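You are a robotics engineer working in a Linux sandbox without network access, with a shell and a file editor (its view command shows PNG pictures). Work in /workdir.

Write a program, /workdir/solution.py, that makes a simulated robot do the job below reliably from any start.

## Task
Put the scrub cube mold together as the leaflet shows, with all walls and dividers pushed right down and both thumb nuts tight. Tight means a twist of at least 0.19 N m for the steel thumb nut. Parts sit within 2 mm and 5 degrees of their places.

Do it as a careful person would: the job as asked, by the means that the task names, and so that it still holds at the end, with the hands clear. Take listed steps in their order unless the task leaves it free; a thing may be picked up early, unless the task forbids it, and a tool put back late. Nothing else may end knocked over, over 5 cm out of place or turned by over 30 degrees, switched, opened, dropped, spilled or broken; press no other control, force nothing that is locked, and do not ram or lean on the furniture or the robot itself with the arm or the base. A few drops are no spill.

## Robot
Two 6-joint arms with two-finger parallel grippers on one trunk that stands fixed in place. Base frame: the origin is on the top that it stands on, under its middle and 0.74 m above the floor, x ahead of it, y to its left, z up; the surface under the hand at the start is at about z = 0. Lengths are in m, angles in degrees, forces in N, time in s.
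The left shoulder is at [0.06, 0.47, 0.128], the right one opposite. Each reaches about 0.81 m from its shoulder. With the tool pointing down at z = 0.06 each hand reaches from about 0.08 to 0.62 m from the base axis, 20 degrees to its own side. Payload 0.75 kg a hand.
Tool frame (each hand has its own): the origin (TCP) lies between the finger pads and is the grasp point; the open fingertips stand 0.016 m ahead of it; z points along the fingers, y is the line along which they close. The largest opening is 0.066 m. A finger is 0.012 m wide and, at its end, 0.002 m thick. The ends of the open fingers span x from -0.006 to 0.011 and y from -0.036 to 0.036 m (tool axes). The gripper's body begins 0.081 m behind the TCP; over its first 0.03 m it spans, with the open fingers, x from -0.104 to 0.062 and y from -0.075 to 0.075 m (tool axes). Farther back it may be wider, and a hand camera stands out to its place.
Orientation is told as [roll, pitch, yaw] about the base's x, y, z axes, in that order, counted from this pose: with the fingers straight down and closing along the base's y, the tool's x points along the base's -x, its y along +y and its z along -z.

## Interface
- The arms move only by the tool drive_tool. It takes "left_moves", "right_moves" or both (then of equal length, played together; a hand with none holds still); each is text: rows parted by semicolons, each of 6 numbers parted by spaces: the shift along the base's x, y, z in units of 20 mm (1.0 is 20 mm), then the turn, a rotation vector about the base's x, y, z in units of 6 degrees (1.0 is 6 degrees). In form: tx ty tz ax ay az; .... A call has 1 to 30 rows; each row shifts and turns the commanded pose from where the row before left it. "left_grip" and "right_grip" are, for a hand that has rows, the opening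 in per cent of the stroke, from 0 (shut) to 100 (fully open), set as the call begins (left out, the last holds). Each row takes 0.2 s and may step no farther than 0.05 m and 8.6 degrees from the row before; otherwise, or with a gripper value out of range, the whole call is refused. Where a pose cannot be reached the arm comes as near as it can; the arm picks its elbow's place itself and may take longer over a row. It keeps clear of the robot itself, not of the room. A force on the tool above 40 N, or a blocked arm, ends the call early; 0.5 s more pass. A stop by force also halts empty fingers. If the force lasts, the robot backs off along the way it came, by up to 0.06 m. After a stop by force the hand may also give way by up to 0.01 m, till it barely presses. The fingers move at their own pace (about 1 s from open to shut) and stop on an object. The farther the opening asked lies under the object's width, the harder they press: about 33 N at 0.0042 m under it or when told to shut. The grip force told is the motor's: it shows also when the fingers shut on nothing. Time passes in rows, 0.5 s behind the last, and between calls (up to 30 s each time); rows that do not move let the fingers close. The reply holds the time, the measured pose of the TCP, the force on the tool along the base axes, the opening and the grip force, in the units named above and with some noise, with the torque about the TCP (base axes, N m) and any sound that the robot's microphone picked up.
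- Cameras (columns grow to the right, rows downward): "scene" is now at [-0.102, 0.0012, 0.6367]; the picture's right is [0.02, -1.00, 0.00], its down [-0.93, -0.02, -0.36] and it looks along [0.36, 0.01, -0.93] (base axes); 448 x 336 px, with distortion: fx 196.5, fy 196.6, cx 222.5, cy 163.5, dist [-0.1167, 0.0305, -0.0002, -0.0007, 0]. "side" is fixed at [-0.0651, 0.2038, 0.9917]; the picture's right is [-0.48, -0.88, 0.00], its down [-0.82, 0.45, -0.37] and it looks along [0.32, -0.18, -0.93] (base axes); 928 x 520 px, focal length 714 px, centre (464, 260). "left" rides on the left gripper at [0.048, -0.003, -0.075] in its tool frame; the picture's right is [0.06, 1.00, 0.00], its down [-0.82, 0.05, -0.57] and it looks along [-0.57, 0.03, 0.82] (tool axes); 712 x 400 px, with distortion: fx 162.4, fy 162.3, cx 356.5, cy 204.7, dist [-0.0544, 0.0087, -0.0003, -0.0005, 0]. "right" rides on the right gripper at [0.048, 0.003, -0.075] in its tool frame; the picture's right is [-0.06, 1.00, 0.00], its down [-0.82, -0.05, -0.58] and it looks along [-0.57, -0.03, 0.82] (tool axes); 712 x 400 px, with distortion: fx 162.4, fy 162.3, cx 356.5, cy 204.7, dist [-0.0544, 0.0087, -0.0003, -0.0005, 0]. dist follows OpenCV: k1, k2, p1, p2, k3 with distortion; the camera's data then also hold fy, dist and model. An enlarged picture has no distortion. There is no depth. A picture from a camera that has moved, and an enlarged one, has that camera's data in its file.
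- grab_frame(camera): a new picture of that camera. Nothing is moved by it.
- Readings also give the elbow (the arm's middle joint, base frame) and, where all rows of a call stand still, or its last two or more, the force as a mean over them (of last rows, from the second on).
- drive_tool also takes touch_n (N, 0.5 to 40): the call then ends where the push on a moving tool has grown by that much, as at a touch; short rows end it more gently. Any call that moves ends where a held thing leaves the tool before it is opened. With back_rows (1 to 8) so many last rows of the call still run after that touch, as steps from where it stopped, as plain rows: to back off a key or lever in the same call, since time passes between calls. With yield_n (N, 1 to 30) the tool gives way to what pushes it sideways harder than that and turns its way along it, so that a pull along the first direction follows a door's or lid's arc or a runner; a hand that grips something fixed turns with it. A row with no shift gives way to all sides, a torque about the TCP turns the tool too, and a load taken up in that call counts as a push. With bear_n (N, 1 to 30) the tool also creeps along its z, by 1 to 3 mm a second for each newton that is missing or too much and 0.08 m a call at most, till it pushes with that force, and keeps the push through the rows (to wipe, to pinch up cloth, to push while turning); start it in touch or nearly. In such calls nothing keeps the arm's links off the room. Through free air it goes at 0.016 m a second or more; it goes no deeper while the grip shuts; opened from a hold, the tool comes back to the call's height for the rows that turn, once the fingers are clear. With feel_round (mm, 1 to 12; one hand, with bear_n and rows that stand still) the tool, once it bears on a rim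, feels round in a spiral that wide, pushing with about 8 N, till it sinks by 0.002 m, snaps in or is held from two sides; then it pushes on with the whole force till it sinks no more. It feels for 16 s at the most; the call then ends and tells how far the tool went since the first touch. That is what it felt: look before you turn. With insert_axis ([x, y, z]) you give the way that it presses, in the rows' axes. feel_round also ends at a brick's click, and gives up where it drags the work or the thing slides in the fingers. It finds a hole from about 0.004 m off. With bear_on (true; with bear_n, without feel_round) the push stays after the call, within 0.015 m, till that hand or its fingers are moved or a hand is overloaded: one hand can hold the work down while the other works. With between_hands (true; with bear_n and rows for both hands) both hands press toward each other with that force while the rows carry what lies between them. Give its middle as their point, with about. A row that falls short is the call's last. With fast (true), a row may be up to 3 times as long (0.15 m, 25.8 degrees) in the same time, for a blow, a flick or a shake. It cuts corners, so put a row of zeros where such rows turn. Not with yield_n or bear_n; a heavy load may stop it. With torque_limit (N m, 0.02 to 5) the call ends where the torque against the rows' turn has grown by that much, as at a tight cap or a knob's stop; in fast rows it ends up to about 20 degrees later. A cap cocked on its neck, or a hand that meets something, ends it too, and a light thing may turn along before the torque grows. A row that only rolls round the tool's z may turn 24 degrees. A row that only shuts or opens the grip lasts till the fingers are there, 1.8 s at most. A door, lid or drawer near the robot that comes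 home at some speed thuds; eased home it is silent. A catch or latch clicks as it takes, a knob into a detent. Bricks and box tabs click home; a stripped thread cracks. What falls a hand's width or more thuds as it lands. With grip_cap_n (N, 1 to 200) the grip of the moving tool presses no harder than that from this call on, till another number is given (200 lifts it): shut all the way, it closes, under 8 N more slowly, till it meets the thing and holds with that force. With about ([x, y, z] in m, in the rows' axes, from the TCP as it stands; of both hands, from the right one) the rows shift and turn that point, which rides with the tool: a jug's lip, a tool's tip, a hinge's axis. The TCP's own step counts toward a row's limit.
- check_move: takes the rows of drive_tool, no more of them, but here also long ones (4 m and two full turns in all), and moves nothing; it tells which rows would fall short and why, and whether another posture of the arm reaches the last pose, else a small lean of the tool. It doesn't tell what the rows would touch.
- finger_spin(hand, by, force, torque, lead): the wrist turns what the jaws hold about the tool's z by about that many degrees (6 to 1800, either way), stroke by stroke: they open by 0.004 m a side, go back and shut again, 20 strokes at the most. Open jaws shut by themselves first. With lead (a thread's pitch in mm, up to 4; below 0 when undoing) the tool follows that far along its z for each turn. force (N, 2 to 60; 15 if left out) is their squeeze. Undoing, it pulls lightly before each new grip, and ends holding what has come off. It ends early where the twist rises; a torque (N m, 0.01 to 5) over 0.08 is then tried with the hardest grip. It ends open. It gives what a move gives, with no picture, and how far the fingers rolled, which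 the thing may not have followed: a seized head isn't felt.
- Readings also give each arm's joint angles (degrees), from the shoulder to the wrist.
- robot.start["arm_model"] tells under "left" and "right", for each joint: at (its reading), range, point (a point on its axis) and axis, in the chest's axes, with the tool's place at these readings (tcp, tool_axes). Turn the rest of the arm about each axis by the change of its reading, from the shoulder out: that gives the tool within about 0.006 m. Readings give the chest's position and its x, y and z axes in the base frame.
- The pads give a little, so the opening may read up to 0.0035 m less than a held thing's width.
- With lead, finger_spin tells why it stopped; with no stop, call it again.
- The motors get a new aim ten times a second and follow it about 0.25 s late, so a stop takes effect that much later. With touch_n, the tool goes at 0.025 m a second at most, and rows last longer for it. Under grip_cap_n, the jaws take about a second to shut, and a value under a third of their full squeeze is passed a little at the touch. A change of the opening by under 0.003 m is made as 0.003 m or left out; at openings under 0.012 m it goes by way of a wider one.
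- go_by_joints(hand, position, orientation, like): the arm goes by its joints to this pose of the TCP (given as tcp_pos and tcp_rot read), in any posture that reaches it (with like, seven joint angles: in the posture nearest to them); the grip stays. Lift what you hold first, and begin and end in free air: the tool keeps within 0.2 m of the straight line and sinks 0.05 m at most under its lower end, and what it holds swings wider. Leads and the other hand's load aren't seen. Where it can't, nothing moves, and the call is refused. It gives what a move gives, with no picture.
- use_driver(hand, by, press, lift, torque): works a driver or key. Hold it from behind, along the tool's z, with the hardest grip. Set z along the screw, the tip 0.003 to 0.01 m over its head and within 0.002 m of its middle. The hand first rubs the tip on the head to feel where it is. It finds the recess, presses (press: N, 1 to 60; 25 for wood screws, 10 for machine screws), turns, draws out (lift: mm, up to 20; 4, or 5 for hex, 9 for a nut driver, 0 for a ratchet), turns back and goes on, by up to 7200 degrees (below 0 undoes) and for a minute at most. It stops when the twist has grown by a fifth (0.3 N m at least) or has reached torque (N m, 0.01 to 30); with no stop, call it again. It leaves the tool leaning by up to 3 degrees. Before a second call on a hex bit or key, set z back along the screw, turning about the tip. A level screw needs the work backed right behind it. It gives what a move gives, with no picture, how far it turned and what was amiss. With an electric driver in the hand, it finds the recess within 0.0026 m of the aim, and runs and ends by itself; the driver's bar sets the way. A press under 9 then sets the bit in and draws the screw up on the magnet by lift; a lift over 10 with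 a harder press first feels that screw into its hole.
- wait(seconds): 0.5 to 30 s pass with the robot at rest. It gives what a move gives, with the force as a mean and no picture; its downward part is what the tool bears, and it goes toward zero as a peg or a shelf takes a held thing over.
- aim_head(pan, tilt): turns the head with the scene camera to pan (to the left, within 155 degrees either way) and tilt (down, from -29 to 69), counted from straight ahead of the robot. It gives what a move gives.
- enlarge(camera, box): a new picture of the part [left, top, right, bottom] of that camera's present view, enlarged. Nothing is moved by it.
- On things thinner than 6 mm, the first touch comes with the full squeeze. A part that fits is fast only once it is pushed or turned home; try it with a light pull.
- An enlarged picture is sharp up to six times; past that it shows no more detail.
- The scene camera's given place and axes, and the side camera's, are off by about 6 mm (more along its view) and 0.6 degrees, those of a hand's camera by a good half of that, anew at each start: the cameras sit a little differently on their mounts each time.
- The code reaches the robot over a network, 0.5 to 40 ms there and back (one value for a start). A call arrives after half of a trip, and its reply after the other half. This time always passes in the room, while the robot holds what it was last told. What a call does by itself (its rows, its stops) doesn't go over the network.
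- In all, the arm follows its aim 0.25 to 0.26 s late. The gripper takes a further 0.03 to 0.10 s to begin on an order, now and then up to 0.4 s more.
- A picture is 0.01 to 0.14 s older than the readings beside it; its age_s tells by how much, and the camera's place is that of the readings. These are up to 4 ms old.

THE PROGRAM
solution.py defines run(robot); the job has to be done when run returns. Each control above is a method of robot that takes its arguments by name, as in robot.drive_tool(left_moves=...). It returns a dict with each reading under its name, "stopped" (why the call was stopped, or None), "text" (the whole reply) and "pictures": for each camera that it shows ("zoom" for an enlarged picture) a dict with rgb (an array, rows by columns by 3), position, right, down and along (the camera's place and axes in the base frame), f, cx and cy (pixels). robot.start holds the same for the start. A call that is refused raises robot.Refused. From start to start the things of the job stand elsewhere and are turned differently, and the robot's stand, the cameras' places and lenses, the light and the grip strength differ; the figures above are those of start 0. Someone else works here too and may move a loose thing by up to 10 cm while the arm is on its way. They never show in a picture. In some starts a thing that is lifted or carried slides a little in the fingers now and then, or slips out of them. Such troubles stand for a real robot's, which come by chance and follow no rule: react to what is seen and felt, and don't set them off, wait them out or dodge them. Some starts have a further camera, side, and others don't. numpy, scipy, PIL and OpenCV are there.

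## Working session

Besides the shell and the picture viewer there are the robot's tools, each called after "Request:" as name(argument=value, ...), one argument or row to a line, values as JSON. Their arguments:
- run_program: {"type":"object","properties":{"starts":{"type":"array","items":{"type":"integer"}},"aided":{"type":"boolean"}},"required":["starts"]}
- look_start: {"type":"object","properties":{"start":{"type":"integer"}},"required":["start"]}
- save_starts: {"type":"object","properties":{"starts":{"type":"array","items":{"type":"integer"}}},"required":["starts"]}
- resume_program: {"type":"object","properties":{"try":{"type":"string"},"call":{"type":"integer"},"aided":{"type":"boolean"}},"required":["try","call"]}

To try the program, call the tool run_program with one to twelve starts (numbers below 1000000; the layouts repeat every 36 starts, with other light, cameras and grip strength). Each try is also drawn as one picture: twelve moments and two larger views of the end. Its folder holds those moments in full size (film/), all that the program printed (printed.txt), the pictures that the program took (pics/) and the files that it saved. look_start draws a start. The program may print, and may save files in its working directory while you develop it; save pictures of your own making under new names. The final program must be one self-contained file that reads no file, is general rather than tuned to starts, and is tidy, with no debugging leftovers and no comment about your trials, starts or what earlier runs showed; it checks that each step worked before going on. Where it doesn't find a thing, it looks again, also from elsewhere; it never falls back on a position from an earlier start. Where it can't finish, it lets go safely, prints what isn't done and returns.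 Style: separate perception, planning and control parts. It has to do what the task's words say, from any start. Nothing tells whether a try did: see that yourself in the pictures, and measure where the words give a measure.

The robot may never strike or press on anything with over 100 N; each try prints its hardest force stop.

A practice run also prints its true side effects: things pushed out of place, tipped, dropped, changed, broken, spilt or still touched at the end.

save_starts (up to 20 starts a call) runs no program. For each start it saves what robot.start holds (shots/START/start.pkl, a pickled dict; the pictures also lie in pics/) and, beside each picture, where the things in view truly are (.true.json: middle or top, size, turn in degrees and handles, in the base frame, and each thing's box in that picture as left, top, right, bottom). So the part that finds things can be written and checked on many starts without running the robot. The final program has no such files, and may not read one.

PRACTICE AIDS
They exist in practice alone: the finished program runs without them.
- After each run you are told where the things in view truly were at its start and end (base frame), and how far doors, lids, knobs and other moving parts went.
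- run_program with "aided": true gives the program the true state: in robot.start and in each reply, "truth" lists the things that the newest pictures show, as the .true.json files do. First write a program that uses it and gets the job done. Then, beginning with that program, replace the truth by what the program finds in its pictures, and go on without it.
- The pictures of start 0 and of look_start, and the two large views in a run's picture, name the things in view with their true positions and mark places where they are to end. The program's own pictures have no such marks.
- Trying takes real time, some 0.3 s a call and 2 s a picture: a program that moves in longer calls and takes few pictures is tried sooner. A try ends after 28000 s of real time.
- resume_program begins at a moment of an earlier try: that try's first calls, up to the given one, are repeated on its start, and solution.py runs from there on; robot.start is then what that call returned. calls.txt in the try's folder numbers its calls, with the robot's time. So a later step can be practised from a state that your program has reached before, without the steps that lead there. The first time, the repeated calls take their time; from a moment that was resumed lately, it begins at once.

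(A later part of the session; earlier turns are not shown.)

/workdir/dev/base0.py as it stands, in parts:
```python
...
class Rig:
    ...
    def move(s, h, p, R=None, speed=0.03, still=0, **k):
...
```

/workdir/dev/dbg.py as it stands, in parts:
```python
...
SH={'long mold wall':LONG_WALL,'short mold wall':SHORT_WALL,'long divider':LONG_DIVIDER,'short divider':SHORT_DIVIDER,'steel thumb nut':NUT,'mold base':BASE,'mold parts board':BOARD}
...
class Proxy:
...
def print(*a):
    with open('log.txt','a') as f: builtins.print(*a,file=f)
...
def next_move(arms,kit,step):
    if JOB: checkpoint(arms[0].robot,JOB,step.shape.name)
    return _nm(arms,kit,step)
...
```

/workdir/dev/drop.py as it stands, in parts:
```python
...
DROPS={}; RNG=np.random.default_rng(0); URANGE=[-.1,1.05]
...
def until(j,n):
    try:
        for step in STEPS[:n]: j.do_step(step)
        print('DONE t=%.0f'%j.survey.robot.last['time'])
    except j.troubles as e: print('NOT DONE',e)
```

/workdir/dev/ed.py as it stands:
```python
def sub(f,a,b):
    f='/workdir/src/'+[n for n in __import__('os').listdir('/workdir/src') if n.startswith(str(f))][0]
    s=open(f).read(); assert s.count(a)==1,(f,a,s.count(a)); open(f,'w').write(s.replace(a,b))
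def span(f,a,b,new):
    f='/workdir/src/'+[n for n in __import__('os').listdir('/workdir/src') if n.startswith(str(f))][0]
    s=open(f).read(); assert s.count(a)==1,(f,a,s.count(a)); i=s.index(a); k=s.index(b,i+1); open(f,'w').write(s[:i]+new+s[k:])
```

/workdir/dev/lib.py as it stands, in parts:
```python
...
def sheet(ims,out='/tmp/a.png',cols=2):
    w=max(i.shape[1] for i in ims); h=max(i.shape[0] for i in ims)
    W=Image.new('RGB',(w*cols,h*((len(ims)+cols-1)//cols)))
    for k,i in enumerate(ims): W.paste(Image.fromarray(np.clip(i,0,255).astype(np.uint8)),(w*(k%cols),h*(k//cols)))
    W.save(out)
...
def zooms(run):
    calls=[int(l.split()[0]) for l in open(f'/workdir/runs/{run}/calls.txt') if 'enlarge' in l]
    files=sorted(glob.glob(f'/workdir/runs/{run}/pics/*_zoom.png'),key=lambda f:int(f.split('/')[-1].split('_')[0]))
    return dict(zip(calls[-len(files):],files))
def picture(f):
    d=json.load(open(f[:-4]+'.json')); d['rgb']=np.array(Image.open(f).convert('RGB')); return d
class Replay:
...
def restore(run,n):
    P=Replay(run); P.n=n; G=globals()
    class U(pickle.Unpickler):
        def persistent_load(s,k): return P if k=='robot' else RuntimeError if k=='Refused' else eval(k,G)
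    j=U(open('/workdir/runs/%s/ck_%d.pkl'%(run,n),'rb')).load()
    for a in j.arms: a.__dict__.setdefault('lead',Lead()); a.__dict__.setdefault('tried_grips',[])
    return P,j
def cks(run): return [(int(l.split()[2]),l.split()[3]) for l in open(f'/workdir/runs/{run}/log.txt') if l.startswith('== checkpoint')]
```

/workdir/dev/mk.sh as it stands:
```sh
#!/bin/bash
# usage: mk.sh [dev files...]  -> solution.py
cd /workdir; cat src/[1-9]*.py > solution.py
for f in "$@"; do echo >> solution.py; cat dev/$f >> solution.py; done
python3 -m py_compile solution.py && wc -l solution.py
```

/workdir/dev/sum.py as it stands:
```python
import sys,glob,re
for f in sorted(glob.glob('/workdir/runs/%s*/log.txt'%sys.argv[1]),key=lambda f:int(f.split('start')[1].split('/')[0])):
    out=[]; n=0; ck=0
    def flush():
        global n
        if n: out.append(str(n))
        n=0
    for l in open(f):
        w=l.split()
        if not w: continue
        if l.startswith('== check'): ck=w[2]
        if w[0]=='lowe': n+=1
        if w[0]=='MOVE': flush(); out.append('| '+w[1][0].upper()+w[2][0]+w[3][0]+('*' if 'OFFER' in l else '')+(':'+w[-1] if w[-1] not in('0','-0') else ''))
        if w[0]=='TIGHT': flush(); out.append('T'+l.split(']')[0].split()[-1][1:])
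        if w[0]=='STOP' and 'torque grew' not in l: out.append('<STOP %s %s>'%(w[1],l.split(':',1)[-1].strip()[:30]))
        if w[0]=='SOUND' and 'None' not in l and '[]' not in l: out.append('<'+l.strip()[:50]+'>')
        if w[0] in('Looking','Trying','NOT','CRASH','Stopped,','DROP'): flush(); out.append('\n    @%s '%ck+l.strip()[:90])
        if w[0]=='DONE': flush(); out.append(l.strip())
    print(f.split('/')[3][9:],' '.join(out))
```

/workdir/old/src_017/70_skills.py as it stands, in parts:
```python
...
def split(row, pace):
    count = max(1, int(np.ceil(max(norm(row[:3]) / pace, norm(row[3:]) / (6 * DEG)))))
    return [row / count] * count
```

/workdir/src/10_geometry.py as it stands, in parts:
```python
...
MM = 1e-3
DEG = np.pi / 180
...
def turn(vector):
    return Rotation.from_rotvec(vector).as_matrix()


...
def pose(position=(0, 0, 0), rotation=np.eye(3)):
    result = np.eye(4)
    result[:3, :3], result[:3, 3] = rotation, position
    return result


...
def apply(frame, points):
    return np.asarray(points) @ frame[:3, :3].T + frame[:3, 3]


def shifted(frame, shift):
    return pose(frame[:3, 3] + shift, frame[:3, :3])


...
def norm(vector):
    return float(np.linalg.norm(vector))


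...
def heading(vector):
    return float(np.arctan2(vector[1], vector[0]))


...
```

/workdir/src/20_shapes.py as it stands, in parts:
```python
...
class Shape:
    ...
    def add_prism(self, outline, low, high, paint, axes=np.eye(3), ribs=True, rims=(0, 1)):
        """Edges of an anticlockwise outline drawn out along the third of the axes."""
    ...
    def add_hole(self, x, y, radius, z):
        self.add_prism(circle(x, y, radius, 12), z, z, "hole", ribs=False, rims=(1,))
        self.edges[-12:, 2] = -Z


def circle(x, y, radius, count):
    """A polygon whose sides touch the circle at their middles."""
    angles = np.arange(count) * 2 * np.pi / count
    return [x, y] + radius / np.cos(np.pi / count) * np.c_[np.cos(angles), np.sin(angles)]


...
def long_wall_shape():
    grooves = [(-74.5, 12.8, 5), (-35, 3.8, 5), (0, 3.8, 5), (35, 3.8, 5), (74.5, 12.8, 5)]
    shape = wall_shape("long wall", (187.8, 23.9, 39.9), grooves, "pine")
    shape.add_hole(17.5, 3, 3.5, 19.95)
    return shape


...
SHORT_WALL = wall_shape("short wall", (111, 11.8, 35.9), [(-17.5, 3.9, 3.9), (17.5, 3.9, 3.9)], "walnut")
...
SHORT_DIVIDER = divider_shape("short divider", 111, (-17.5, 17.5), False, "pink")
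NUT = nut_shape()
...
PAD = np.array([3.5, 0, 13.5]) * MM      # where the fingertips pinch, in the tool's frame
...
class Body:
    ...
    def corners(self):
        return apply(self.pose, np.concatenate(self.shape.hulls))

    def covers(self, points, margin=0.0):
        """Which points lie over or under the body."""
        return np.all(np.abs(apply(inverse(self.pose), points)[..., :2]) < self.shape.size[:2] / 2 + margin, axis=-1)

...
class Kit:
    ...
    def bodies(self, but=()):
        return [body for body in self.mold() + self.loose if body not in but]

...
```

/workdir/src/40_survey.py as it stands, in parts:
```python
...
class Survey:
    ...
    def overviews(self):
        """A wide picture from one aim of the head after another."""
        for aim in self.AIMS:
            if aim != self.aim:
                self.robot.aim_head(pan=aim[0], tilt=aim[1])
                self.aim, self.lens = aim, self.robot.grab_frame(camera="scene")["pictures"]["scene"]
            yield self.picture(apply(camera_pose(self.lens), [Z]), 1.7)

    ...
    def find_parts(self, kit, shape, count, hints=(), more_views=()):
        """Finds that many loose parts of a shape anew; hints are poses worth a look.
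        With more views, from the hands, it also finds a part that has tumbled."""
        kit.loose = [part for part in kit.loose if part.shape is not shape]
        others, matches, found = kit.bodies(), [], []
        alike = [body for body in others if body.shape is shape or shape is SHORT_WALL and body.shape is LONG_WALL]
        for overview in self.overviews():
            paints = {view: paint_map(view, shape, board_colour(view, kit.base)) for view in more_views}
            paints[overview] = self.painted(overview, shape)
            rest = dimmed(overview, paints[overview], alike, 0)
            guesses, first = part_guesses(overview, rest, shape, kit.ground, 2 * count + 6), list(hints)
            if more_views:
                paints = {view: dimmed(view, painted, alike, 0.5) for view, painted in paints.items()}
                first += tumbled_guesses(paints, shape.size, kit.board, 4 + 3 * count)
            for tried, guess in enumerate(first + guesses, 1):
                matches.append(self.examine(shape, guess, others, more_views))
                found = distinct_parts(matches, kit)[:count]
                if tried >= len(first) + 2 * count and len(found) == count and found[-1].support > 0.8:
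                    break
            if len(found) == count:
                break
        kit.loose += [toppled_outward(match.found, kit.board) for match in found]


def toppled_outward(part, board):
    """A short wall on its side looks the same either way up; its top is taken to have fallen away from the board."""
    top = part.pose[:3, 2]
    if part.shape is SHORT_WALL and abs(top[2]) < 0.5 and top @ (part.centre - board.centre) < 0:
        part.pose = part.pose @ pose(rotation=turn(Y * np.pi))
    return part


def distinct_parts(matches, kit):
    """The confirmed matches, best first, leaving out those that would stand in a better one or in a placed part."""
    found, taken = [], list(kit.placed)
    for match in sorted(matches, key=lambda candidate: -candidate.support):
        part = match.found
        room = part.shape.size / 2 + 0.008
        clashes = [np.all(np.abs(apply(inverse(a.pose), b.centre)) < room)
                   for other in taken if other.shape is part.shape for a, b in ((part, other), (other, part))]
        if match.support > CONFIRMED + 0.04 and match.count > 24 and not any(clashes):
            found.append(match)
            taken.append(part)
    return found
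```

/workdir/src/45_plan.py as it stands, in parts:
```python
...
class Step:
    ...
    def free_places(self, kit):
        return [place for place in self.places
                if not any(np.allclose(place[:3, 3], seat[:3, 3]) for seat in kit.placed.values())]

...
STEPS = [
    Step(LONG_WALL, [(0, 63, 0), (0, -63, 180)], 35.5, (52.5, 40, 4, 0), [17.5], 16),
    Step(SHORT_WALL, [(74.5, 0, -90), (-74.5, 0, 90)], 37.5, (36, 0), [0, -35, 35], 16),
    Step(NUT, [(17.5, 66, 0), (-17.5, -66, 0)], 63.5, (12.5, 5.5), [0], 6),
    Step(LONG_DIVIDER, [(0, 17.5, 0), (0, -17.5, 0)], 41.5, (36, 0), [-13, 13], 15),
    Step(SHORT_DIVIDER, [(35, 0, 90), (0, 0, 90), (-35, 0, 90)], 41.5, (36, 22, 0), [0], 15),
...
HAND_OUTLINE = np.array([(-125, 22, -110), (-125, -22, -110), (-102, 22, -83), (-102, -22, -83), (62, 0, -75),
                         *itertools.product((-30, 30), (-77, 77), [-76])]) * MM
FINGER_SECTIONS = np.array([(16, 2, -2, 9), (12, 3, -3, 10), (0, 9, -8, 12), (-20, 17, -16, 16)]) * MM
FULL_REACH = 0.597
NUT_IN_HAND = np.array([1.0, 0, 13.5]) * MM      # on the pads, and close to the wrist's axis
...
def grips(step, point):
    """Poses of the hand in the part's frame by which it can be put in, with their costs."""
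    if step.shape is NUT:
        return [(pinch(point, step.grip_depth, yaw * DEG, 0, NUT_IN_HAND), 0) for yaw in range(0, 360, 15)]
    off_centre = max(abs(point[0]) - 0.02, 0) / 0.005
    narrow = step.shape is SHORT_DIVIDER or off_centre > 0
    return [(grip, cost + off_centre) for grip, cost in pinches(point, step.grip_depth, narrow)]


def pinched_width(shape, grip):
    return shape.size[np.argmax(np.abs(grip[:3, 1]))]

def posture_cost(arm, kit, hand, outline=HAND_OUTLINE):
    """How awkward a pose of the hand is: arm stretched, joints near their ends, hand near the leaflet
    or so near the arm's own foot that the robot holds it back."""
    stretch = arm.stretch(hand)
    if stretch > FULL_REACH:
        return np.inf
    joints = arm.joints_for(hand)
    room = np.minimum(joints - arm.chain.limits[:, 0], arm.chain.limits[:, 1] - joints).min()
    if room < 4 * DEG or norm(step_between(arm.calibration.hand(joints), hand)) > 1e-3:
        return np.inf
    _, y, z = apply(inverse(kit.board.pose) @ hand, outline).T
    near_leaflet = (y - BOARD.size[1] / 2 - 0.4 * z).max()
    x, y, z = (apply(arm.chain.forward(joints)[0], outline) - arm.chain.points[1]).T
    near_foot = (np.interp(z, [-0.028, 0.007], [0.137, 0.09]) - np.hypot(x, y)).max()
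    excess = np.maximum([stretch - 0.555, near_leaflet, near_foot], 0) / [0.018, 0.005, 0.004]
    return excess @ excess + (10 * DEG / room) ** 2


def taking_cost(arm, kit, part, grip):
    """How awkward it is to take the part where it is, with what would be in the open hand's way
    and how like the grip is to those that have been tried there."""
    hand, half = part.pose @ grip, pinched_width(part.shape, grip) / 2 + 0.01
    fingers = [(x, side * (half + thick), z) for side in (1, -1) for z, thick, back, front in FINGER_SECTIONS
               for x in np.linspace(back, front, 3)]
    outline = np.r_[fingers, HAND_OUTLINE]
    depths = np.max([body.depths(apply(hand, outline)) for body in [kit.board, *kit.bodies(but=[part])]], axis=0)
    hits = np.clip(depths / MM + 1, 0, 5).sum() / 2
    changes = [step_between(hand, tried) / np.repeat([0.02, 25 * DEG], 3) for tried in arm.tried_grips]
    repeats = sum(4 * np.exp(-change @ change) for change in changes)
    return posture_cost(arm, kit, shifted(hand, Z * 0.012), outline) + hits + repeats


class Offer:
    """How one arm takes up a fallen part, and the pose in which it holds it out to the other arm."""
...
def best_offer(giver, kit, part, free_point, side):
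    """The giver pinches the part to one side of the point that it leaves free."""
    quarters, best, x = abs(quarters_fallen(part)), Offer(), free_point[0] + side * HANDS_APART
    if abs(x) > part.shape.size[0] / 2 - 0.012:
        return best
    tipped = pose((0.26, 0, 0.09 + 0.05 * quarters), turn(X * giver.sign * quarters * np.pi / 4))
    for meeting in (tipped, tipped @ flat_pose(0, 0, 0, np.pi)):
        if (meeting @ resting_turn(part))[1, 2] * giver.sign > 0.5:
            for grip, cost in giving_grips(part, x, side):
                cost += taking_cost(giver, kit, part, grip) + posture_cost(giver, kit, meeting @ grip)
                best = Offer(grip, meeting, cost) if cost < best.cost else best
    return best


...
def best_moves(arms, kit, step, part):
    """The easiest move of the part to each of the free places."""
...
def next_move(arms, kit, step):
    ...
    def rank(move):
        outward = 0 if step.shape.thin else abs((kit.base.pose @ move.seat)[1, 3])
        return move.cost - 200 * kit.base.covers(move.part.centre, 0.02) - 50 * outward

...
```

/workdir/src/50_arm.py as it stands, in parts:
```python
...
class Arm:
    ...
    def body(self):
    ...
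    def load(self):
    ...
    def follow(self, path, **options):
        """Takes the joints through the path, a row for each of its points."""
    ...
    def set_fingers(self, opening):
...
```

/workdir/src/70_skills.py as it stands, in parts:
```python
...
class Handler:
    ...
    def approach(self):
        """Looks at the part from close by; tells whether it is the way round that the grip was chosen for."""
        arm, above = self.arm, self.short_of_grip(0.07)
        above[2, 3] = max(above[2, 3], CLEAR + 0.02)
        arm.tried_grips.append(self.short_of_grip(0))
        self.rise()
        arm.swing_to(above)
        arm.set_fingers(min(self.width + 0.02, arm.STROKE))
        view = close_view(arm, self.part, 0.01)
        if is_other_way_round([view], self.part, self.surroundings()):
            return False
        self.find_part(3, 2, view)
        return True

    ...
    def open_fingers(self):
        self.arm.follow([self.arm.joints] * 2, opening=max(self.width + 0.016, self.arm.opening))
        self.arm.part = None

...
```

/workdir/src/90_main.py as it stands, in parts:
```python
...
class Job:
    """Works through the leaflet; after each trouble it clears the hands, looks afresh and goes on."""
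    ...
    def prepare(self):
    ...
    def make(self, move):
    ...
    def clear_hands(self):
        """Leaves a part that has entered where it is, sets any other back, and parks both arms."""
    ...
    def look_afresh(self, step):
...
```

View /tmp/a.png

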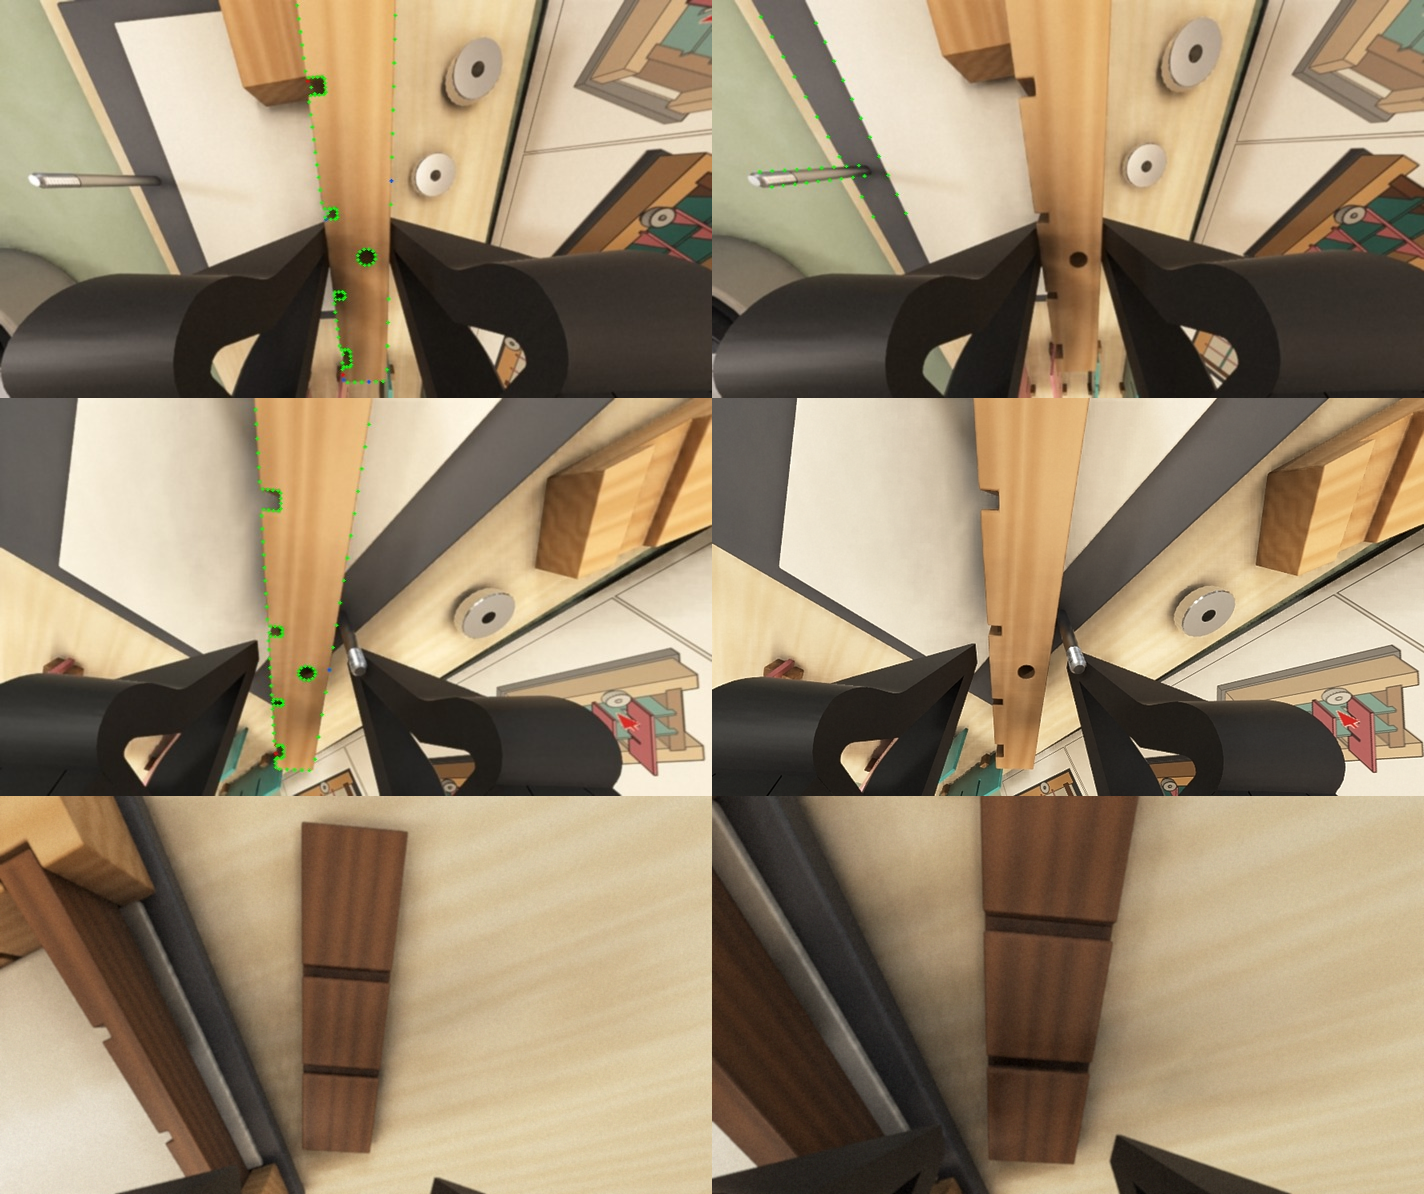

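```bash
cd /workdir; cat > /tmp/plan.py <<'EOF'
exec(open('/workdir/dev/lib.py').read())
for f in sorted(glob.glob('/workdir/runs/031*')):
    run=f.split('/')[-1]; out=[]
    for n,tag in cks(run):
        if tag not in ('long','short','thumb'): continue
        P,j=restore(run,n); step=[s for s in STEPS if s.free_places(j.kit)][0]
        m=next_move(j.arms,j.kit,step)
        g=lambda g:'%.0f/%.0f'%(apply(g,PAD)[0]/MM,np.degrees(np.arcsin(g[0,2])))
        out.append('%s%s:%.1f'%(m.arm.side[0],g(m.grip),m.cost)+('*'+g(m.offer.grip) if m.offer else ''))
    print(run[9:],' '.join(out),flush=True)
EOF
time python3 /tmp/plan.py > /tmp/p0.txt; python3 - <<'EOF'
exec(open('dev/ed.py').read())
sub(20,'''        self.add_prism(circle(x, y, radius, 12), z, z, "hole", ribs=False, rims=(1,))
        self.edges[-12:, 2] = -Z
''','''        """The mouth of a hole, in the top or the underside."""
        self.add_prism(circle(x, y, radius, 12), z, z, "hole", ribs=False, rims=(int(z > 0),))
        self.edges[-12:, 2] = -self.edges[-12:, 3]
''')
sub(20,"    shape.add_hole(17.5, 3, 3.5, 19.95)\n","    for z in (-19.95, 19.95):\n        shape.add_hole(17.5, 3, 3.5, z)\n")
sub(45,"(52.5, 40, 4, 0), [17.5], 16)","(52.5, 40, 4, 0), [17.5, -17.5], 16)")
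sub(45,'''FINGER_SECTIONS = np.array([(16, 2, -2, 9), (12, 3, -3, 10), (0, 9, -8, 12), (-20, 17, -16, 16)]) * MM
''','''FINGER_SECTIONS = np.array([(16, 2, -2, 9), (12, 3, -3, 10), (0, 9, -8, 12), (-10, 13, -12, 14), (-20, 17, -16, 16),
                            (-30, 21, -20, 20), (-42, 28, -30, 28)]) * MM      # z, thickness, back, front
''')
sub(45,"    off_centre = max(abs(point[0]) - 0.02, 0) / 0.005\n    narrow = step.shape is SHORT_DIVIDER or off_centre > 0\n    return [(grip, cost + off_centre)","    off_centre = norm(point - step.grip_points[0]) > 0.03\n    narrow = step.shape is SHORT_DIVIDER or off_centre\n    return [(grip, cost + 3 * off_centre)")
sub(45,"def posture_cost(",'''def opening_for(width):
    return width + (0.02 if width < 0.03 else 0.014)


def finger_room(width):
    """Points of the room that the fingers need to open round that width and close on it, section by section."""
    return np.array([[(x, side * y, z) for x in np.linspace(back, front, 7)
                      for y in np.linspace(width / 2 + 2 * MM, opening_for(width) / 2 + thick, 5)]
                     for side in (1, -1) for z, thick, back, front in FINGER_SECTIONS])


def posture_cost(''')
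span(45,"    hand, half = part.pose @ grip,","    changes = [",'''    hand, fingers = part.pose @ grip, finger_room(pinched_width(part.shape, grip))
    outline = np.concatenate([*fingers, HAND_OUTLINE])
    depths = np.max([body.depths(apply(hand, outline)) for body in [kit.board, *kit.bodies(but=[part])]], axis=0)
    deepest = np.maximum.reduceat(depths, np.arange(0, len(outline), fingers.shape[1]))
    hits = np.clip(deepest / MM + 1, 0, 5).sum()
''')
sub(45,"                best = Offer(grip, meeting, cost)","                cost += (x / 0.05) ** 2\n                best = Offer(grip, meeting, cost)")
sub(45,'''        return move.cost - 200 * kit.base.covers(move.part.centre, 0.02) - 50 * outward''','''        on_mold = kit.base.covers(move.part.corners()).mean() ** 0.25
        return move.cost - 200 * on_mold - 50 * outward''')
sub(70,"arm.set_fingers(min(self.width + 0.02, arm.STROKE))","arm.set_fingers(opening_for(self.width))")
span(40,"def toppled_outward(","def distinct_parts(",'''def likelier_way_up(part, board, earlier):
    """A short wall on its side looks the same either way up. It is taken to point as it did
    before it fell or, if that is not known, to have fallen away from the board."""
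    top = part.pose[:3, 2]
    if part.shape is SHORT_WALL and abs(top[2]) < 0.7:
        before = min(earlier, key=lambda other: norm(other.centre - part.centre), default=None)
        if (part.pose[:3, 0] @ before.pose[:3, 0] if before else top @ (part.centre - board.centre)) < 0:
            part.pose = part.pose @ pose(rotation=turn(Y * np.pi))
    return part


''')
sub(40,"toppled_outward(match.found, kit.board)","likelier_way_up(match.found, kit.board, earlier)")
sub(40,"        kit.loose = [part for part in kit.loose if part.shape is not shape]\n","        earlier = [part for part in kit.loose if part.shape is shape]\n        kit.loose = [part for part in kit.loose if part not in earlier]\n")
sub(70,'''        self.arm.follow([self.arm.joints] * 2, opening''','''        if self.arm.part:
            self.arm.load()
        self.arm.follow([self.arm.joints] * 2, opening''')
EOF
time python3 /tmp/plan.py > /tmp/p1.txt; python3 - <<'EOF'
for a,b in zip(open('/tmp/p0.txt'),open('/tmp/p1.txt')):
    a,b=a.split(),b.split(); print(a[0],[(i,x,y) for i,(x,y) in enumerate(zip(a,b)) if x!=y])
EOF
```

```text
10 [(3, 'l7/20:2.6', 'l-30/15:4.8')]
26 [(3, 'l-34/0:3.2', 'l-28/25:6.5')]
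42 [(4, 'l28/-25:9.0', 'l28/-30:21.1'), (6, 'l1/0:2.1', 'l-1/0:2.1')]
52 []
53 []
58 [(5, 'l-1/0:0.1', 'l2/0:0.1')]
63 [(5, 'l-5/-15:1.5', 'l-5/-15:2.6')]
66 [(4, 'l34/0:3.2', 'l31/-10:4.0')]
67 []
69 [(4, 'r-3/-5:7.8*-38/0', 'r-3/-5:10.6*-36/10')]
real	0m39.521s
user	0m38.522s
sys	0m0.176s

real	1m5.252s
user	1m5.343s
sys	0m0.092s
```

```bash
cd /workdir; cat > /tmp/t5.py <<'EOF'
exec(open('/workdir/dev/lib.py').read())
for s,i in ((10,3),(26,3),(42,4),(66,4),(69,4)):
    run='031_start%d'%s; n=[n for n,t in cks(run) if t in('long','short','thumb')][i-1]
    P,j=restore(run,n); kit=j.kit; m=next_move(j.arms,kit,STEPS[1])
    n2=[c for c,t in cks(run) if c>n and t=='lower'][0]; old=restore(run,n2)[1].handlers[0].move
    print(s,[((p.centre/MM).round(),round(heading(p.pose[:3,0])/DEG)) for p in kit.loose if p.shape is SHORT_WALL],'takes',(m.part.centre/MM).round())
    for tag,mv in (('old',old),('new',m)):
        grip=mv.offer.grip if mv.offer else mv.grip; hand=m.part.pose@grip; F=finger_room(pinched_width(m.part.shape,grip))
        arm=j.arms[0]
        print('  ',tag,'posture %.1f'%posture_cost(arm,kit,shifted(hand,Z*.012),np.concatenate([*F,HAND_OUTLINE])),'taking %.1f'%taking_cost(arm,kit,m.part,grip))
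        for b in [kit.board,*kit.bodies(but=[m.part])]:
            d=np.array([b.depths(apply(hand,f)).max() for f in F])/MM
            if d.max()>-1: print('      ',b.shape.name,d.round())
EOF
python3 /tmp/t5.py
```

```text
10 [(array([206., 401.,  27.]), -131), (array([304., 358.,  27.]), -89)] takes [206. 401.  27.]
   old posture 12.3 taking 12.3
   new posture 0.6 taking 0.6
26 [(array([301., 349.,  27.]), -90), (array([215., 434.,  27.]), -119)] takes [215. 434.  27.]
   old posture 14.5 taking 14.5
   new posture 0.3 taking 0.3
42 [(array([162., 380.,  23.]), 30)] takes [162. 380.  23.]
   old posture 23.0 taking 23.0
   new posture 13.4 taking 13.4
66 [(array([222., 440.,  27.]), 48)] takes [222. 440.  27.]
   old posture 3.7 taking 3.7
   new posture 0.5 taking 0.5
69 [(array([185., 375.,   6.]), 90)] takes [185. 375.   6.]
   old posture 7.5 taking 7.7
       parts board [ -1.  -5. -17. -27. -37. -47. -59. -39. -39. -39. -39. -39. -47. -59.]
   new posture 1.4 taking 9.1
       parts board [  3.   3.  -8. -17. -26. -35. -45. -39. -39. -39. -39. -39. -39. -45.]
```

```bash
cd /workdir; python3 - <<'EOF'
exec(open('dev/ed.py').read())
sub(45,"    return posture_cost(arm, kit, shifted(hand, Z * 0.012), outline) + hits + repeats","    tips = fingers[fingers[..., 2] > -0.025]\n    return posture_cost(arm, kit, shifted(hand, Z * 0.012), np.r_[tips, HAND_OUTLINE]) + hits + repeats")
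EOF
python3 /tmp/plan.py > /tmp/p1.txt; cat > /tmp/cmp.py <<'EOF'
for a,b in zip(open('/tmp/p0.txt'),open('/tmp/p1.txt')):
    a,b=a.split(),b.split(); print(a[0],[(i,x,y) for i,(x,y) in enumerate(zip(a,b)) if x!=y])
EOF
python3 /tmp/cmp.py; grep "checkpoint.*\(thumb\|divider\)" runs/031_start58/log.txt
cat > dev/e31.py <<'EOF'
def run1(robot):
    global JOB,RNG
    RNG=np.random.default_rng(int(np.sum(robot.start['pictures']['scene']['rgb'])))
    P=Proxy(robot); JOB=j=Job(P); j.prepare(); until(j,2)
    STEPS[2:]=[STEPS[3],STEPS[4],STEPS[2]] if False else STEPS[2:]
    DROPS.update({'thumb nut':2})
    for part in [p for p in j.kit.loose if p.shape is NUT]:
        mv=list(best_moves(j.arms,j.kit,STEPS[2],part))[DROPS['thumb nut']-1]
        try: j.make(mv)
        except Trouble: j.clear_hands()
        j.survey.robot.wait(seconds=3); next(j.survey.overviews())
        print('NUTS',[(t['centre'],t['yaw'],t['tilt']) for t in P.truth if SH.get(t['name']) is NUT])
    j.look_afresh(STEPS[2])
EOF
dev/mk.sh dbg.py drop.py e31.py
```

```text
10 []
26 []
42 [(6, 'l1/0:2.1', 'l-1/0:2.1')]
52 []
53 []
58 [(5, 'l-1/0:0.1', 'l2/0:0.1')]
63 []
66 []
67 []
69 [(4, 'r-3/-5:7.8*-38/0', 'r-3/-5:8.4*-38/0')]
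== checkpoint 249 thumb nut t=221
== checkpoint 356 thumb nut t=359
== checkpoint 466 long divider t=497
== checkpoint 526 long divider t=544
== checkpoint 585 short divider t=592
== checkpoint 648 short divider t=637
== checkpoint 709 short divider t=691
2190 solution.py
```

Request:
run_program(
  starts=[50,51,55,56,57,60],
  aided=true,
)

```text
start 50: the program ran to its end; ended at 240 s after 331 calls; force stops 0; side effects: none; picture: runs/034_start50/film.png
truly, at the start (base frame, m): long mold wall middle [0.382, 0.307, 0.029], turned -90.0 degrees; short mold wall middle [0.257, 0.307, 0.027], turned -90.0 degrees; long divider middle [0.341, -0.15, 0.031], turned -90.0 degrees; long mold wall middle [0.32, 0.307, 0.029], turned -90.0 degrees; short mold wall middle [0.164, 0.302, 0.027], turned -134.0 degrees; long divider middle [0.386, -0.15, 0.031], turned -90.0 degrees; short divider middle [0.208, -0.15, 0.031], turned -90.0 degrees; short divider middle [0.253, -0.15, 0.031], turned -90.0 degrees; short divider middle [0.296, -0.15, 0.031], turned -90.0 degrees; steel thumb nut middle [0.389, 0.053, 0.017], turned -167.0 degrees; steel thumb nut middle [0.397, 0.118, 0.017], turned 93.0 degrees; mold base middle [0.257, 0.075, 0.043], turned -90.0 degrees; mold parts board middle [0.287, 0.075, 0.011], turned -90.0 degrees; mold leaflet middle [0.528, 0.049, 0.133], turned -91.0 degrees
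truly, at the end (base frame, m): long mold wall middle [0.194, 0.075, 0.045], turned 90.0 degrees; short mold wall middle [0.256, 0.001, 0.047], turned -180.0 degrees; long divider middle [0.341, -0.15, 0.031], turned -90.0 degrees; long mold wall middle [0.32, 0.075, 0.045], turned -90.0 degrees; short mold wall middle [0.257, 0.149, 0.047], turned 0.0 degrees; long divider middle [0.386, -0.15, 0.031], turned -90.0 degrees; short divider middle [0.208, -0.15, 0.031], turned -90.0 degrees; short divider middle [0.253, -0.15, 0.031], turned -90.0 degrees; short divider middle [0.296, -0.15, 0.031], turned -90.0 degrees; steel thumb nut middle [0.389, 0.06, 0.017], turned -37.0 degrees; steel thumb nut middle [0.219, 0.097, 0.037], turned 96.0 degrees

start 51: the program ran to its end; ended at 244 s after 328 calls; force stops 0; side effects: none; picture: runs/034_start51/film.png
truly, at the start (base frame, m): long mold wall middle [0.432, 0.357, 0.029], turned -90.0 degrees; short mold wall middle [0.307, 0.357, 0.027], turned -90.0 degrees; long divider middle [0.391, -0.1, 0.031], turned -90.0 degrees; long mold wall middle [0.37, 0.357, 0.029], turned -90.0 degrees; short mold wall middle [0.085, 0.291, 0.018], turned -93.0 degrees; long divider middle [0.436, -0.1, 0.031], turned -90.0 degrees; short divider middle [0.258, -0.1, 0.031], turned -90.0 degrees; short divider middle [0.303, -0.1, 0.031], turned -90.0 degrees; short divider middle [0.346, -0.1, 0.031], turned -90.0 degrees; steel thumb nut middle [0.434, 0.09, 0.017], turned 0.0 degrees; steel thumb nut middle [0.44, 0.223, 0.017], turned 171.0 degrees; mold base middle [0.307, 0.125, 0.043], turned -90.0 degrees; mold parts board middle [0.337, 0.125, 0.011], turned -90.0 degrees; mold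 leaflet middle [0.58, 0.121, 0.133], turned -91.0 degrees
truly, at the end (base frame, m): long mold wall middle [0.244, 0.124, 0.045], turned 90.0 degrees; short mold wall middle [0.308, 0.05, 0.047], turned -180.0 degrees; long divider middle [0.391, -0.1, 0.031], turned -90.0 degrees; long mold wall middle [0.37, 0.125, 0.045], turned -90.0 degrees; short mold wall middle [0.307, 0.199, 0.047], turned 0.0 degrees; long divider middle [0.436, -0.1, 0.031], turned -90.0 degrees; short divider middle [0.258, -0.1, 0.031], turned -90.0 degrees; short divider middle [0.303, -0.1, 0.031], turned -90.0 degrees; short divider middle [0.346, -0.1, 0.031], turned -90.0 degrees; steel thumb nut middle [0.414, 0.006, 0.017], turned -4.0 degrees; steel thumb nut middle [0.426, 0.196, 0.017], turned 148.0 degrees

start 55: the program ran to its end; ended at 239 s after 325 calls; force stops 0; side effects: none; picture: runs/034_start55/film.png
truly, at the start (base frame, m): long mold wall middle [0.382, 0.307, 0.029], turned -90.0 degrees; short mold wall middle [0.244, 0.284, 0.027], turned 118.0 degrees; long divider middle [0.341, -0.15, 0.031], turned -90.0 degrees; long mold wall middle [0.32, 0.307, 0.029], turned -90.0 degrees; short mold wall middle [0.113, 0.311, 0.023], turned -19.0 degrees; long divider middle [0.386, -0.15, 0.031], turned -90.0 degrees; short divider middle [0.208, -0.15, 0.031], turned -90.0 degrees; short divider middle [0.253, -0.15, 0.031], turned -90.0 degrees; short divider middle [0.296, -0.15, 0.031], turned -90.0 degrees; steel thumb nut middle [0.384, 0.04, 0.017], turned 0.0 degrees; steel thumb nut middle [0.387, 0.17, 0.017], turned 9.0 degrees; mold leaflet middle [0.52, 0.075, 0.133], turned -90.0 degrees; mold base middle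 [0.257, 0.075, 0.043], turned -90.0 degrees; mold parts board middle [0.287, 0.075, 0.011], turned -90.0 degrees
truly, at the end (base frame, m): long mold wall middle [0.193, 0.075, 0.045], turned 89.0 degrees; short mold wall middle [0.257, 0.15, 0.047], turned 0.0 degrees; long divider middle [0.341, -0.15, 0.031], turned -90.0 degrees; long mold wall middle [0.32, 0.075, 0.045], turned -90.0 degrees; short mold wall middle [0.256, 0.001, 0.047], turned -180.0 degrees; long divider middle [0.386, -0.15, 0.031], turned -90.0 degrees; short divider middle [0.208, -0.15, 0.031], turned -90.0 degrees; short divider middle [0.253, -0.15, 0.031], turned -90.0 degrees; short divider middle [0.296, -0.15, 0.031], turned -90.0 degrees; steel thumb nut middle [0.375, -0.049, 0.017], turned 3.0 degrees; steel thumb nut middle [0.368, 0.085, 0.017], turned -140.0 degrees

start 56: the program ran to its end; ended at 283 s after 411 calls; force stops 0; side effects: none; picture: runs/034_start56/film.png
truly, at the start (base frame, m): long mold wall middle [0.382, 0.307, 0.029], turned -90.0 degrees; short mold wall middle [0.245, 0.297, 0.027], turned 70.0 degrees; long divider middle [0.341, -0.15, 0.031], turned -90.0 degrees; long mold wall middle [0.32, 0.307, 0.029], turned -90.0 degrees; short mold wall middle [0.085, 0.264, 0.018], turned 84.0 degrees; long divider middle [0.386, -0.15, 0.031], turned -90.0 degrees; short divider middle [0.208, -0.15, 0.031], turned -90.0 degrees; short divider middle [0.253, -0.15, 0.031], turned -90.0 degrees; short divider middle [0.296, -0.15, 0.031], turned -90.0 degrees; steel thumb nut middle [0.384, 0.04, 0.017], turned 0.0 degrees; steel thumb nut middle [0.384, 0.11, 0.017], turned 0.0 degrees; mold leaflet middle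 [0.52, 0.075, 0.133], turned -90.0 degrees; mold base middle [0.257, 0.075, 0.043], turned -90.0 degrees; mold parts board middle [0.287, 0.075, 0.011], turned -90.0 degrees
truly, at the end (base frame, m): long mold wall middle [0.194, 0.075, 0.045], turned 90.0 degrees; short mold wall middle [0.257, 0.149, 0.047], turned 0.0 degrees; long divider middle [0.341, -0.15, 0.031], turned -90.0 degrees; long mold wall middle [0.32, 0.075, 0.045], turned -90.0 degrees; short mold wall middle [0.257, 0.001, 0.047], turned 180.0 degrees; long divider middle [0.386, -0.15, 0.031], turned -90.0 degrees; short divider middle [0.208, -0.15, 0.031], turned -90.0 degrees; short divider middle [0.253, -0.15, 0.031], turned -90.0 degrees; short divider middle [0.296, -0.15, 0.031], turned -90.0 degrees; steel thumb nut middle [0.402, 0.041, 0.017], turned 176.0 degrees; steel thumb nut middle [0.357, 0.088, 0.017], turned 33.0 degrees

start 57: the program ran to its end; ended at 240 s after 325 calls; force stops 0; side effects: none; picture: runs/034_start57/film.png
truly, at the start (base frame, m): long mold wall middle [0.382, 0.307, 0.029], turned -90.0 degrees; short mold wall middle [0.255, 0.263, 0.027], turned 73.0 degrees; long divider middle [0.341, -0.15, 0.031], turned -90.0 degrees; long mold wall middle [0.32, 0.307, 0.029], turned -90.0 degrees; short mold wall middle [0.068, 0.162, 0.018], turned -118.0 degrees; long divider middle [0.386, -0.15, 0.031], turned -90.0 degrees; short divider middle [0.208, -0.15, 0.031], turned -90.0 degrees; short divider middle [0.253, -0.15, 0.031], turned -90.0 degrees; short divider middle [0.296, -0.15, 0.031], turned -90.0 degrees; steel thumb nut middle [0.384, 0.04, 0.017], turned 0.0 degrees; steel thumb nut middle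 [0.384, 0.11, 0.017], turned 0.0 degrees; mold leaflet middle [0.529, 0.076, 0.133], turned -90.0 degrees; mold base middle [0.257, 0.075, 0.043], turned -90.0 degrees; mold parts board middle [0.287, 0.075, 0.011], turned -90.0 degrees
truly, at the end (base frame, m): long mold wall middle [0.194, 0.074, 0.045], turned 90.0 degrees; short mold wall middle [0.257, 0.149, 0.047], turned 0.0 degrees; long divider middle [0.341, -0.15, 0.031], turned -90.0 degrees; long mold wall middle [0.32, 0.074, 0.045], turned -90.0 degrees; short mold wall middle [0.258, 0.0, 0.047], turned -180.0 degrees; long divider middle [0.386, -0.15, 0.031], turned -90.0 degrees; short divider middle [0.208, -0.15, 0.031], turned -90.0 degrees; short divider middle [0.253, -0.15, 0.031], turned -90.0 degrees; short divider middle [0.296, -0.15, 0.031], turned -90.0 degrees; steel thumb nut middle [0.375, 0.042, 0.017], turned 41.0 degrees; steel thumb nut middle [0.328, 0.104, 0.073], turned 10.0 degrees

start 60: the program ran to its end; ended at 241 s after 330 calls; force stops 0; side effects: none; picture: runs/034_start60/film.png
truly, at the start (base frame, m): long mold wall middle [0.432, 0.357, 0.029], turned -90.0 degrees; short mold wall middle [0.307, 0.357, 0.027], turned -90.0 degrees; long divider middle [0.391, -0.1, 0.031], turned -90.0 degrees; long mold wall middle [0.37, 0.357, 0.029], turned -90.0 degrees; short mold wall middle [0.22, 0.419, 0.027], turned 41.0 degrees; long divider middle [0.436, -0.1, 0.031], turned -90.0 degrees; short divider middle [0.258, -0.1, 0.031], turned -90.0 degrees; short divider middle [0.303, -0.1, 0.031], turned -90.0 degrees; short divider middle [0.346, -0.1, 0.031], turned -90.0 degrees; steel thumb nut middle [0.434, 0.09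, 0.017], turned 0.0 degrees; steel thumb nut middle [0.434, 0.16, 0.017], turned 0.0 degrees; mold base middle [0.307, 0.125, 0.043], turned -90.0 degrees; mold parts board middle [0.337, 0.125, 0.011], turned -90.0 degrees; mold leaflet middle [0.577, 0.122, 0.133], turned -92.0 degrees
truly, at the end (base frame, m): long mold wall middle [0.244, 0.124, 0.045], turned 90.0 degrees; short mold wall middle [0.307, 0.199, 0.047], turned 0.0 degrees; long divider middle [0.391, -0.1, 0.031], turned -90.0 degrees; long mold wall middle [0.37, 0.125, 0.045], turned -90.0 degrees; short mold wall middle [0.308, 0.05, 0.047], turned -180.0 degrees; long divider middle [0.436, -0.1, 0.031], turned -90.0 degrees; short divider middle [0.258, -0.1, 0.031], turned -90.0 degrees; short divider middle [0.303, -0.1, 0.031], turned -90.0 degrees; short divider middle [0.346, -0.1, 0.031], turned -90.0 degrees; steel thumb nut middle [0.433, 0.13, 0.017], turned 2.0 degrees; steel thumb nut middle [0.403, 0.123, 0.017], turned -166.0 degrees
```

```bash
cd /workdir; python3 dev/sum.py 034 | cut -c1-150 | grep -v DROP; for f in runs/034*/log.txt; do grep "^DROP" $f | cut -c16-22 | tr '\n' ' '; tail -4 $f | grep "FOUND\|TRUE" | cut -c1-90; done; python3 - <<'EOF'
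exec(open('/workdir/dev/lib.py').read())
ims=[]
for f in sorted(glob.glob('runs/034*')):
    run=f[5:]; z=zooms(run); n=cks(run)[-1][0]; ims.append(picture(z[n+2])['rgb'])
sheet(ims,cols=3)
EOF
```

```text
50 | Lwl 7 | Lwl 7 | Swl 6 | Swl 6 DONE t=187 | Tnl <SOUND 268 heard thud> 
51 | Lwl 7 | Lwl 6 | Swl 6 | Swl 7 DONE t=200 | Tnl <SOUND 282 heard thud> 
55 | Lwl 7 | Lwl 10 | Swl 5 | Swl:5 6 DONE t=196 | Tnl 
56 | Lwl 9 | Lwl 8 | Swl 6 | Swl 7 DONE t=210 | Tnl 
57 | Lwl 7 | Lwl 9 | Swl 6 | Swl 6 DONE t=190 | Tnl 
60 | Lwl 6 | Lwl 8 | Swl 6 | Swl:5 6 DONE t=191 | Tnl 
u=0.55  u=0.81    FOUND #61 0.92 [392.  60.  11.] yaw -0 roll -1 pitch 2 T [-3.3  0.3  5.6] [5.9 5.7] foot
  FOUND #64 0.74 [ 624. -180.   -6.] yaw -0 roll -1 pitch -11 T [-234.7  240.    22.7] [24
  TRUE [([0.389, 0.06, 0.017], -37.0, 180), ([0.219, 0.097, 0.037], 96.0, 0)]
u=0.19    FOUND #62 0.95 [405.  15.  17.] yaw 0 roll -0 pitch -0 T [ 8.9 -9.1  0.1] [0.1 0.8] foot
  FOUND #65 0.98 [417. 204.  17.] yaw 0 roll 0 pitch -0 T [ 9.1 -8.5 -0.1] [-0.1  0.6] foo
  TRUE [([0.414, 0.006, 0.017], -4.0, 0), ([0.426, 0.196, 0.017], 148.0, 0)]
u=0.74    FOUND #64 0.96 [375. -52.  17.] yaw -0 roll 0 pitch -0 T [ 0.1  3.  -0. ] [-0.   0.7] fo
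  FOUND #67 0.90 [368.  83.  11.] yaw -0 roll -0 pitch -2 T [-0.2  2.5  5.5] [5.7 5.8] foo
  TRUE [([0.375, -0.049, 0.017], 3.0, 0), ([0.368, 0.085, 0.017], -140.0, 180)]
u=0.48  u=0.22    FOUND #66 0.94 [398.  53.  12.] yaw -0 roll -1 pitch 3 T [  4. -12.   5.] [5.5 5. ] foot
  TRUE [([0.402, 0.041, 0.017], 176.0, 180), ([0.357, 0.088, 0.017], 33.0, 0)]
u=0.15  u=0.31    FOUND #62 1.00 [331. 114.  73.] yaw -0 roll 1 pitch 0 T [-2.6 -9.5 -0.1] [0.  0.5] foot 
  FOUND #65 1.00 [379.  53.  17.] yaw 0 roll 0 pitch -0 T [ -3.9 -10.6  -0. ] [-0.   0.7] 
  TRUE [([0.375, 0.042, 0.017], 41.0, 0), ([0.328, 0.104, 0.073], 10.0, 0)]
u=0.76  u=0.00    FOUND #60 0.74 [488. -56.  16.] yaw -138 roll 38 pitch 54 T [-54.7 185.7   1.2] [ 5.5 -5
  FOUND #63 0.91 [436. 138.  11.] yaw -0 roll -0 pitch 3 T [-2.9 -8.1  5.7] [6.1 5.8] foot
  TRUE [([0.433, 0.13, 0.017], 2.0, 180), ([0.403, 0.123, 0.017], -166.0, 180)]
```

View /tmp/a.png

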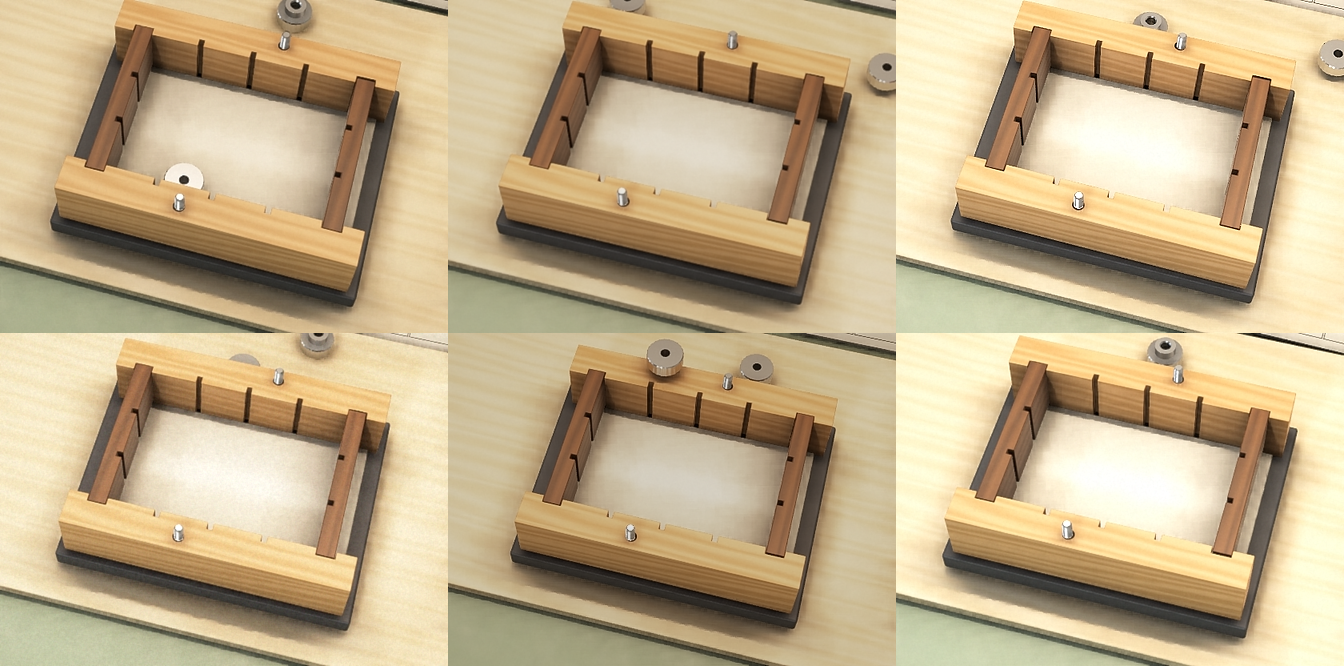

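```bash
cd /workdir; cat >> dev/lib.py <<'EOF'
def finds(pat):
    for f in sorted(glob.glob('/workdir/runs/%s*/find_*.pkl'%pat)):
        run=f.split('/')[3]; P=Replay(run); G=globals()
        class U(pickle.Unpickler):
            def persistent_load(s,k): return P if k=='robot' else RuntimeError if k=='Refused' else eval(k,G)
        yield (run,int(f.split('_')[-1][:-4]),*U(open(f,'rb')).load())
EOF
python3 - <<'EOF'
exec(open('/workdir/dev/lib.py').read())
ims=[]
for run,n,s,kit,shape,count,hints,views,ov,T in finds('034'):
    if run[-2:] in ('50','56','60'): ims+=[v.image[:300] for v in views]
sheet(ims)
EOF
```

```text
(no output)
```

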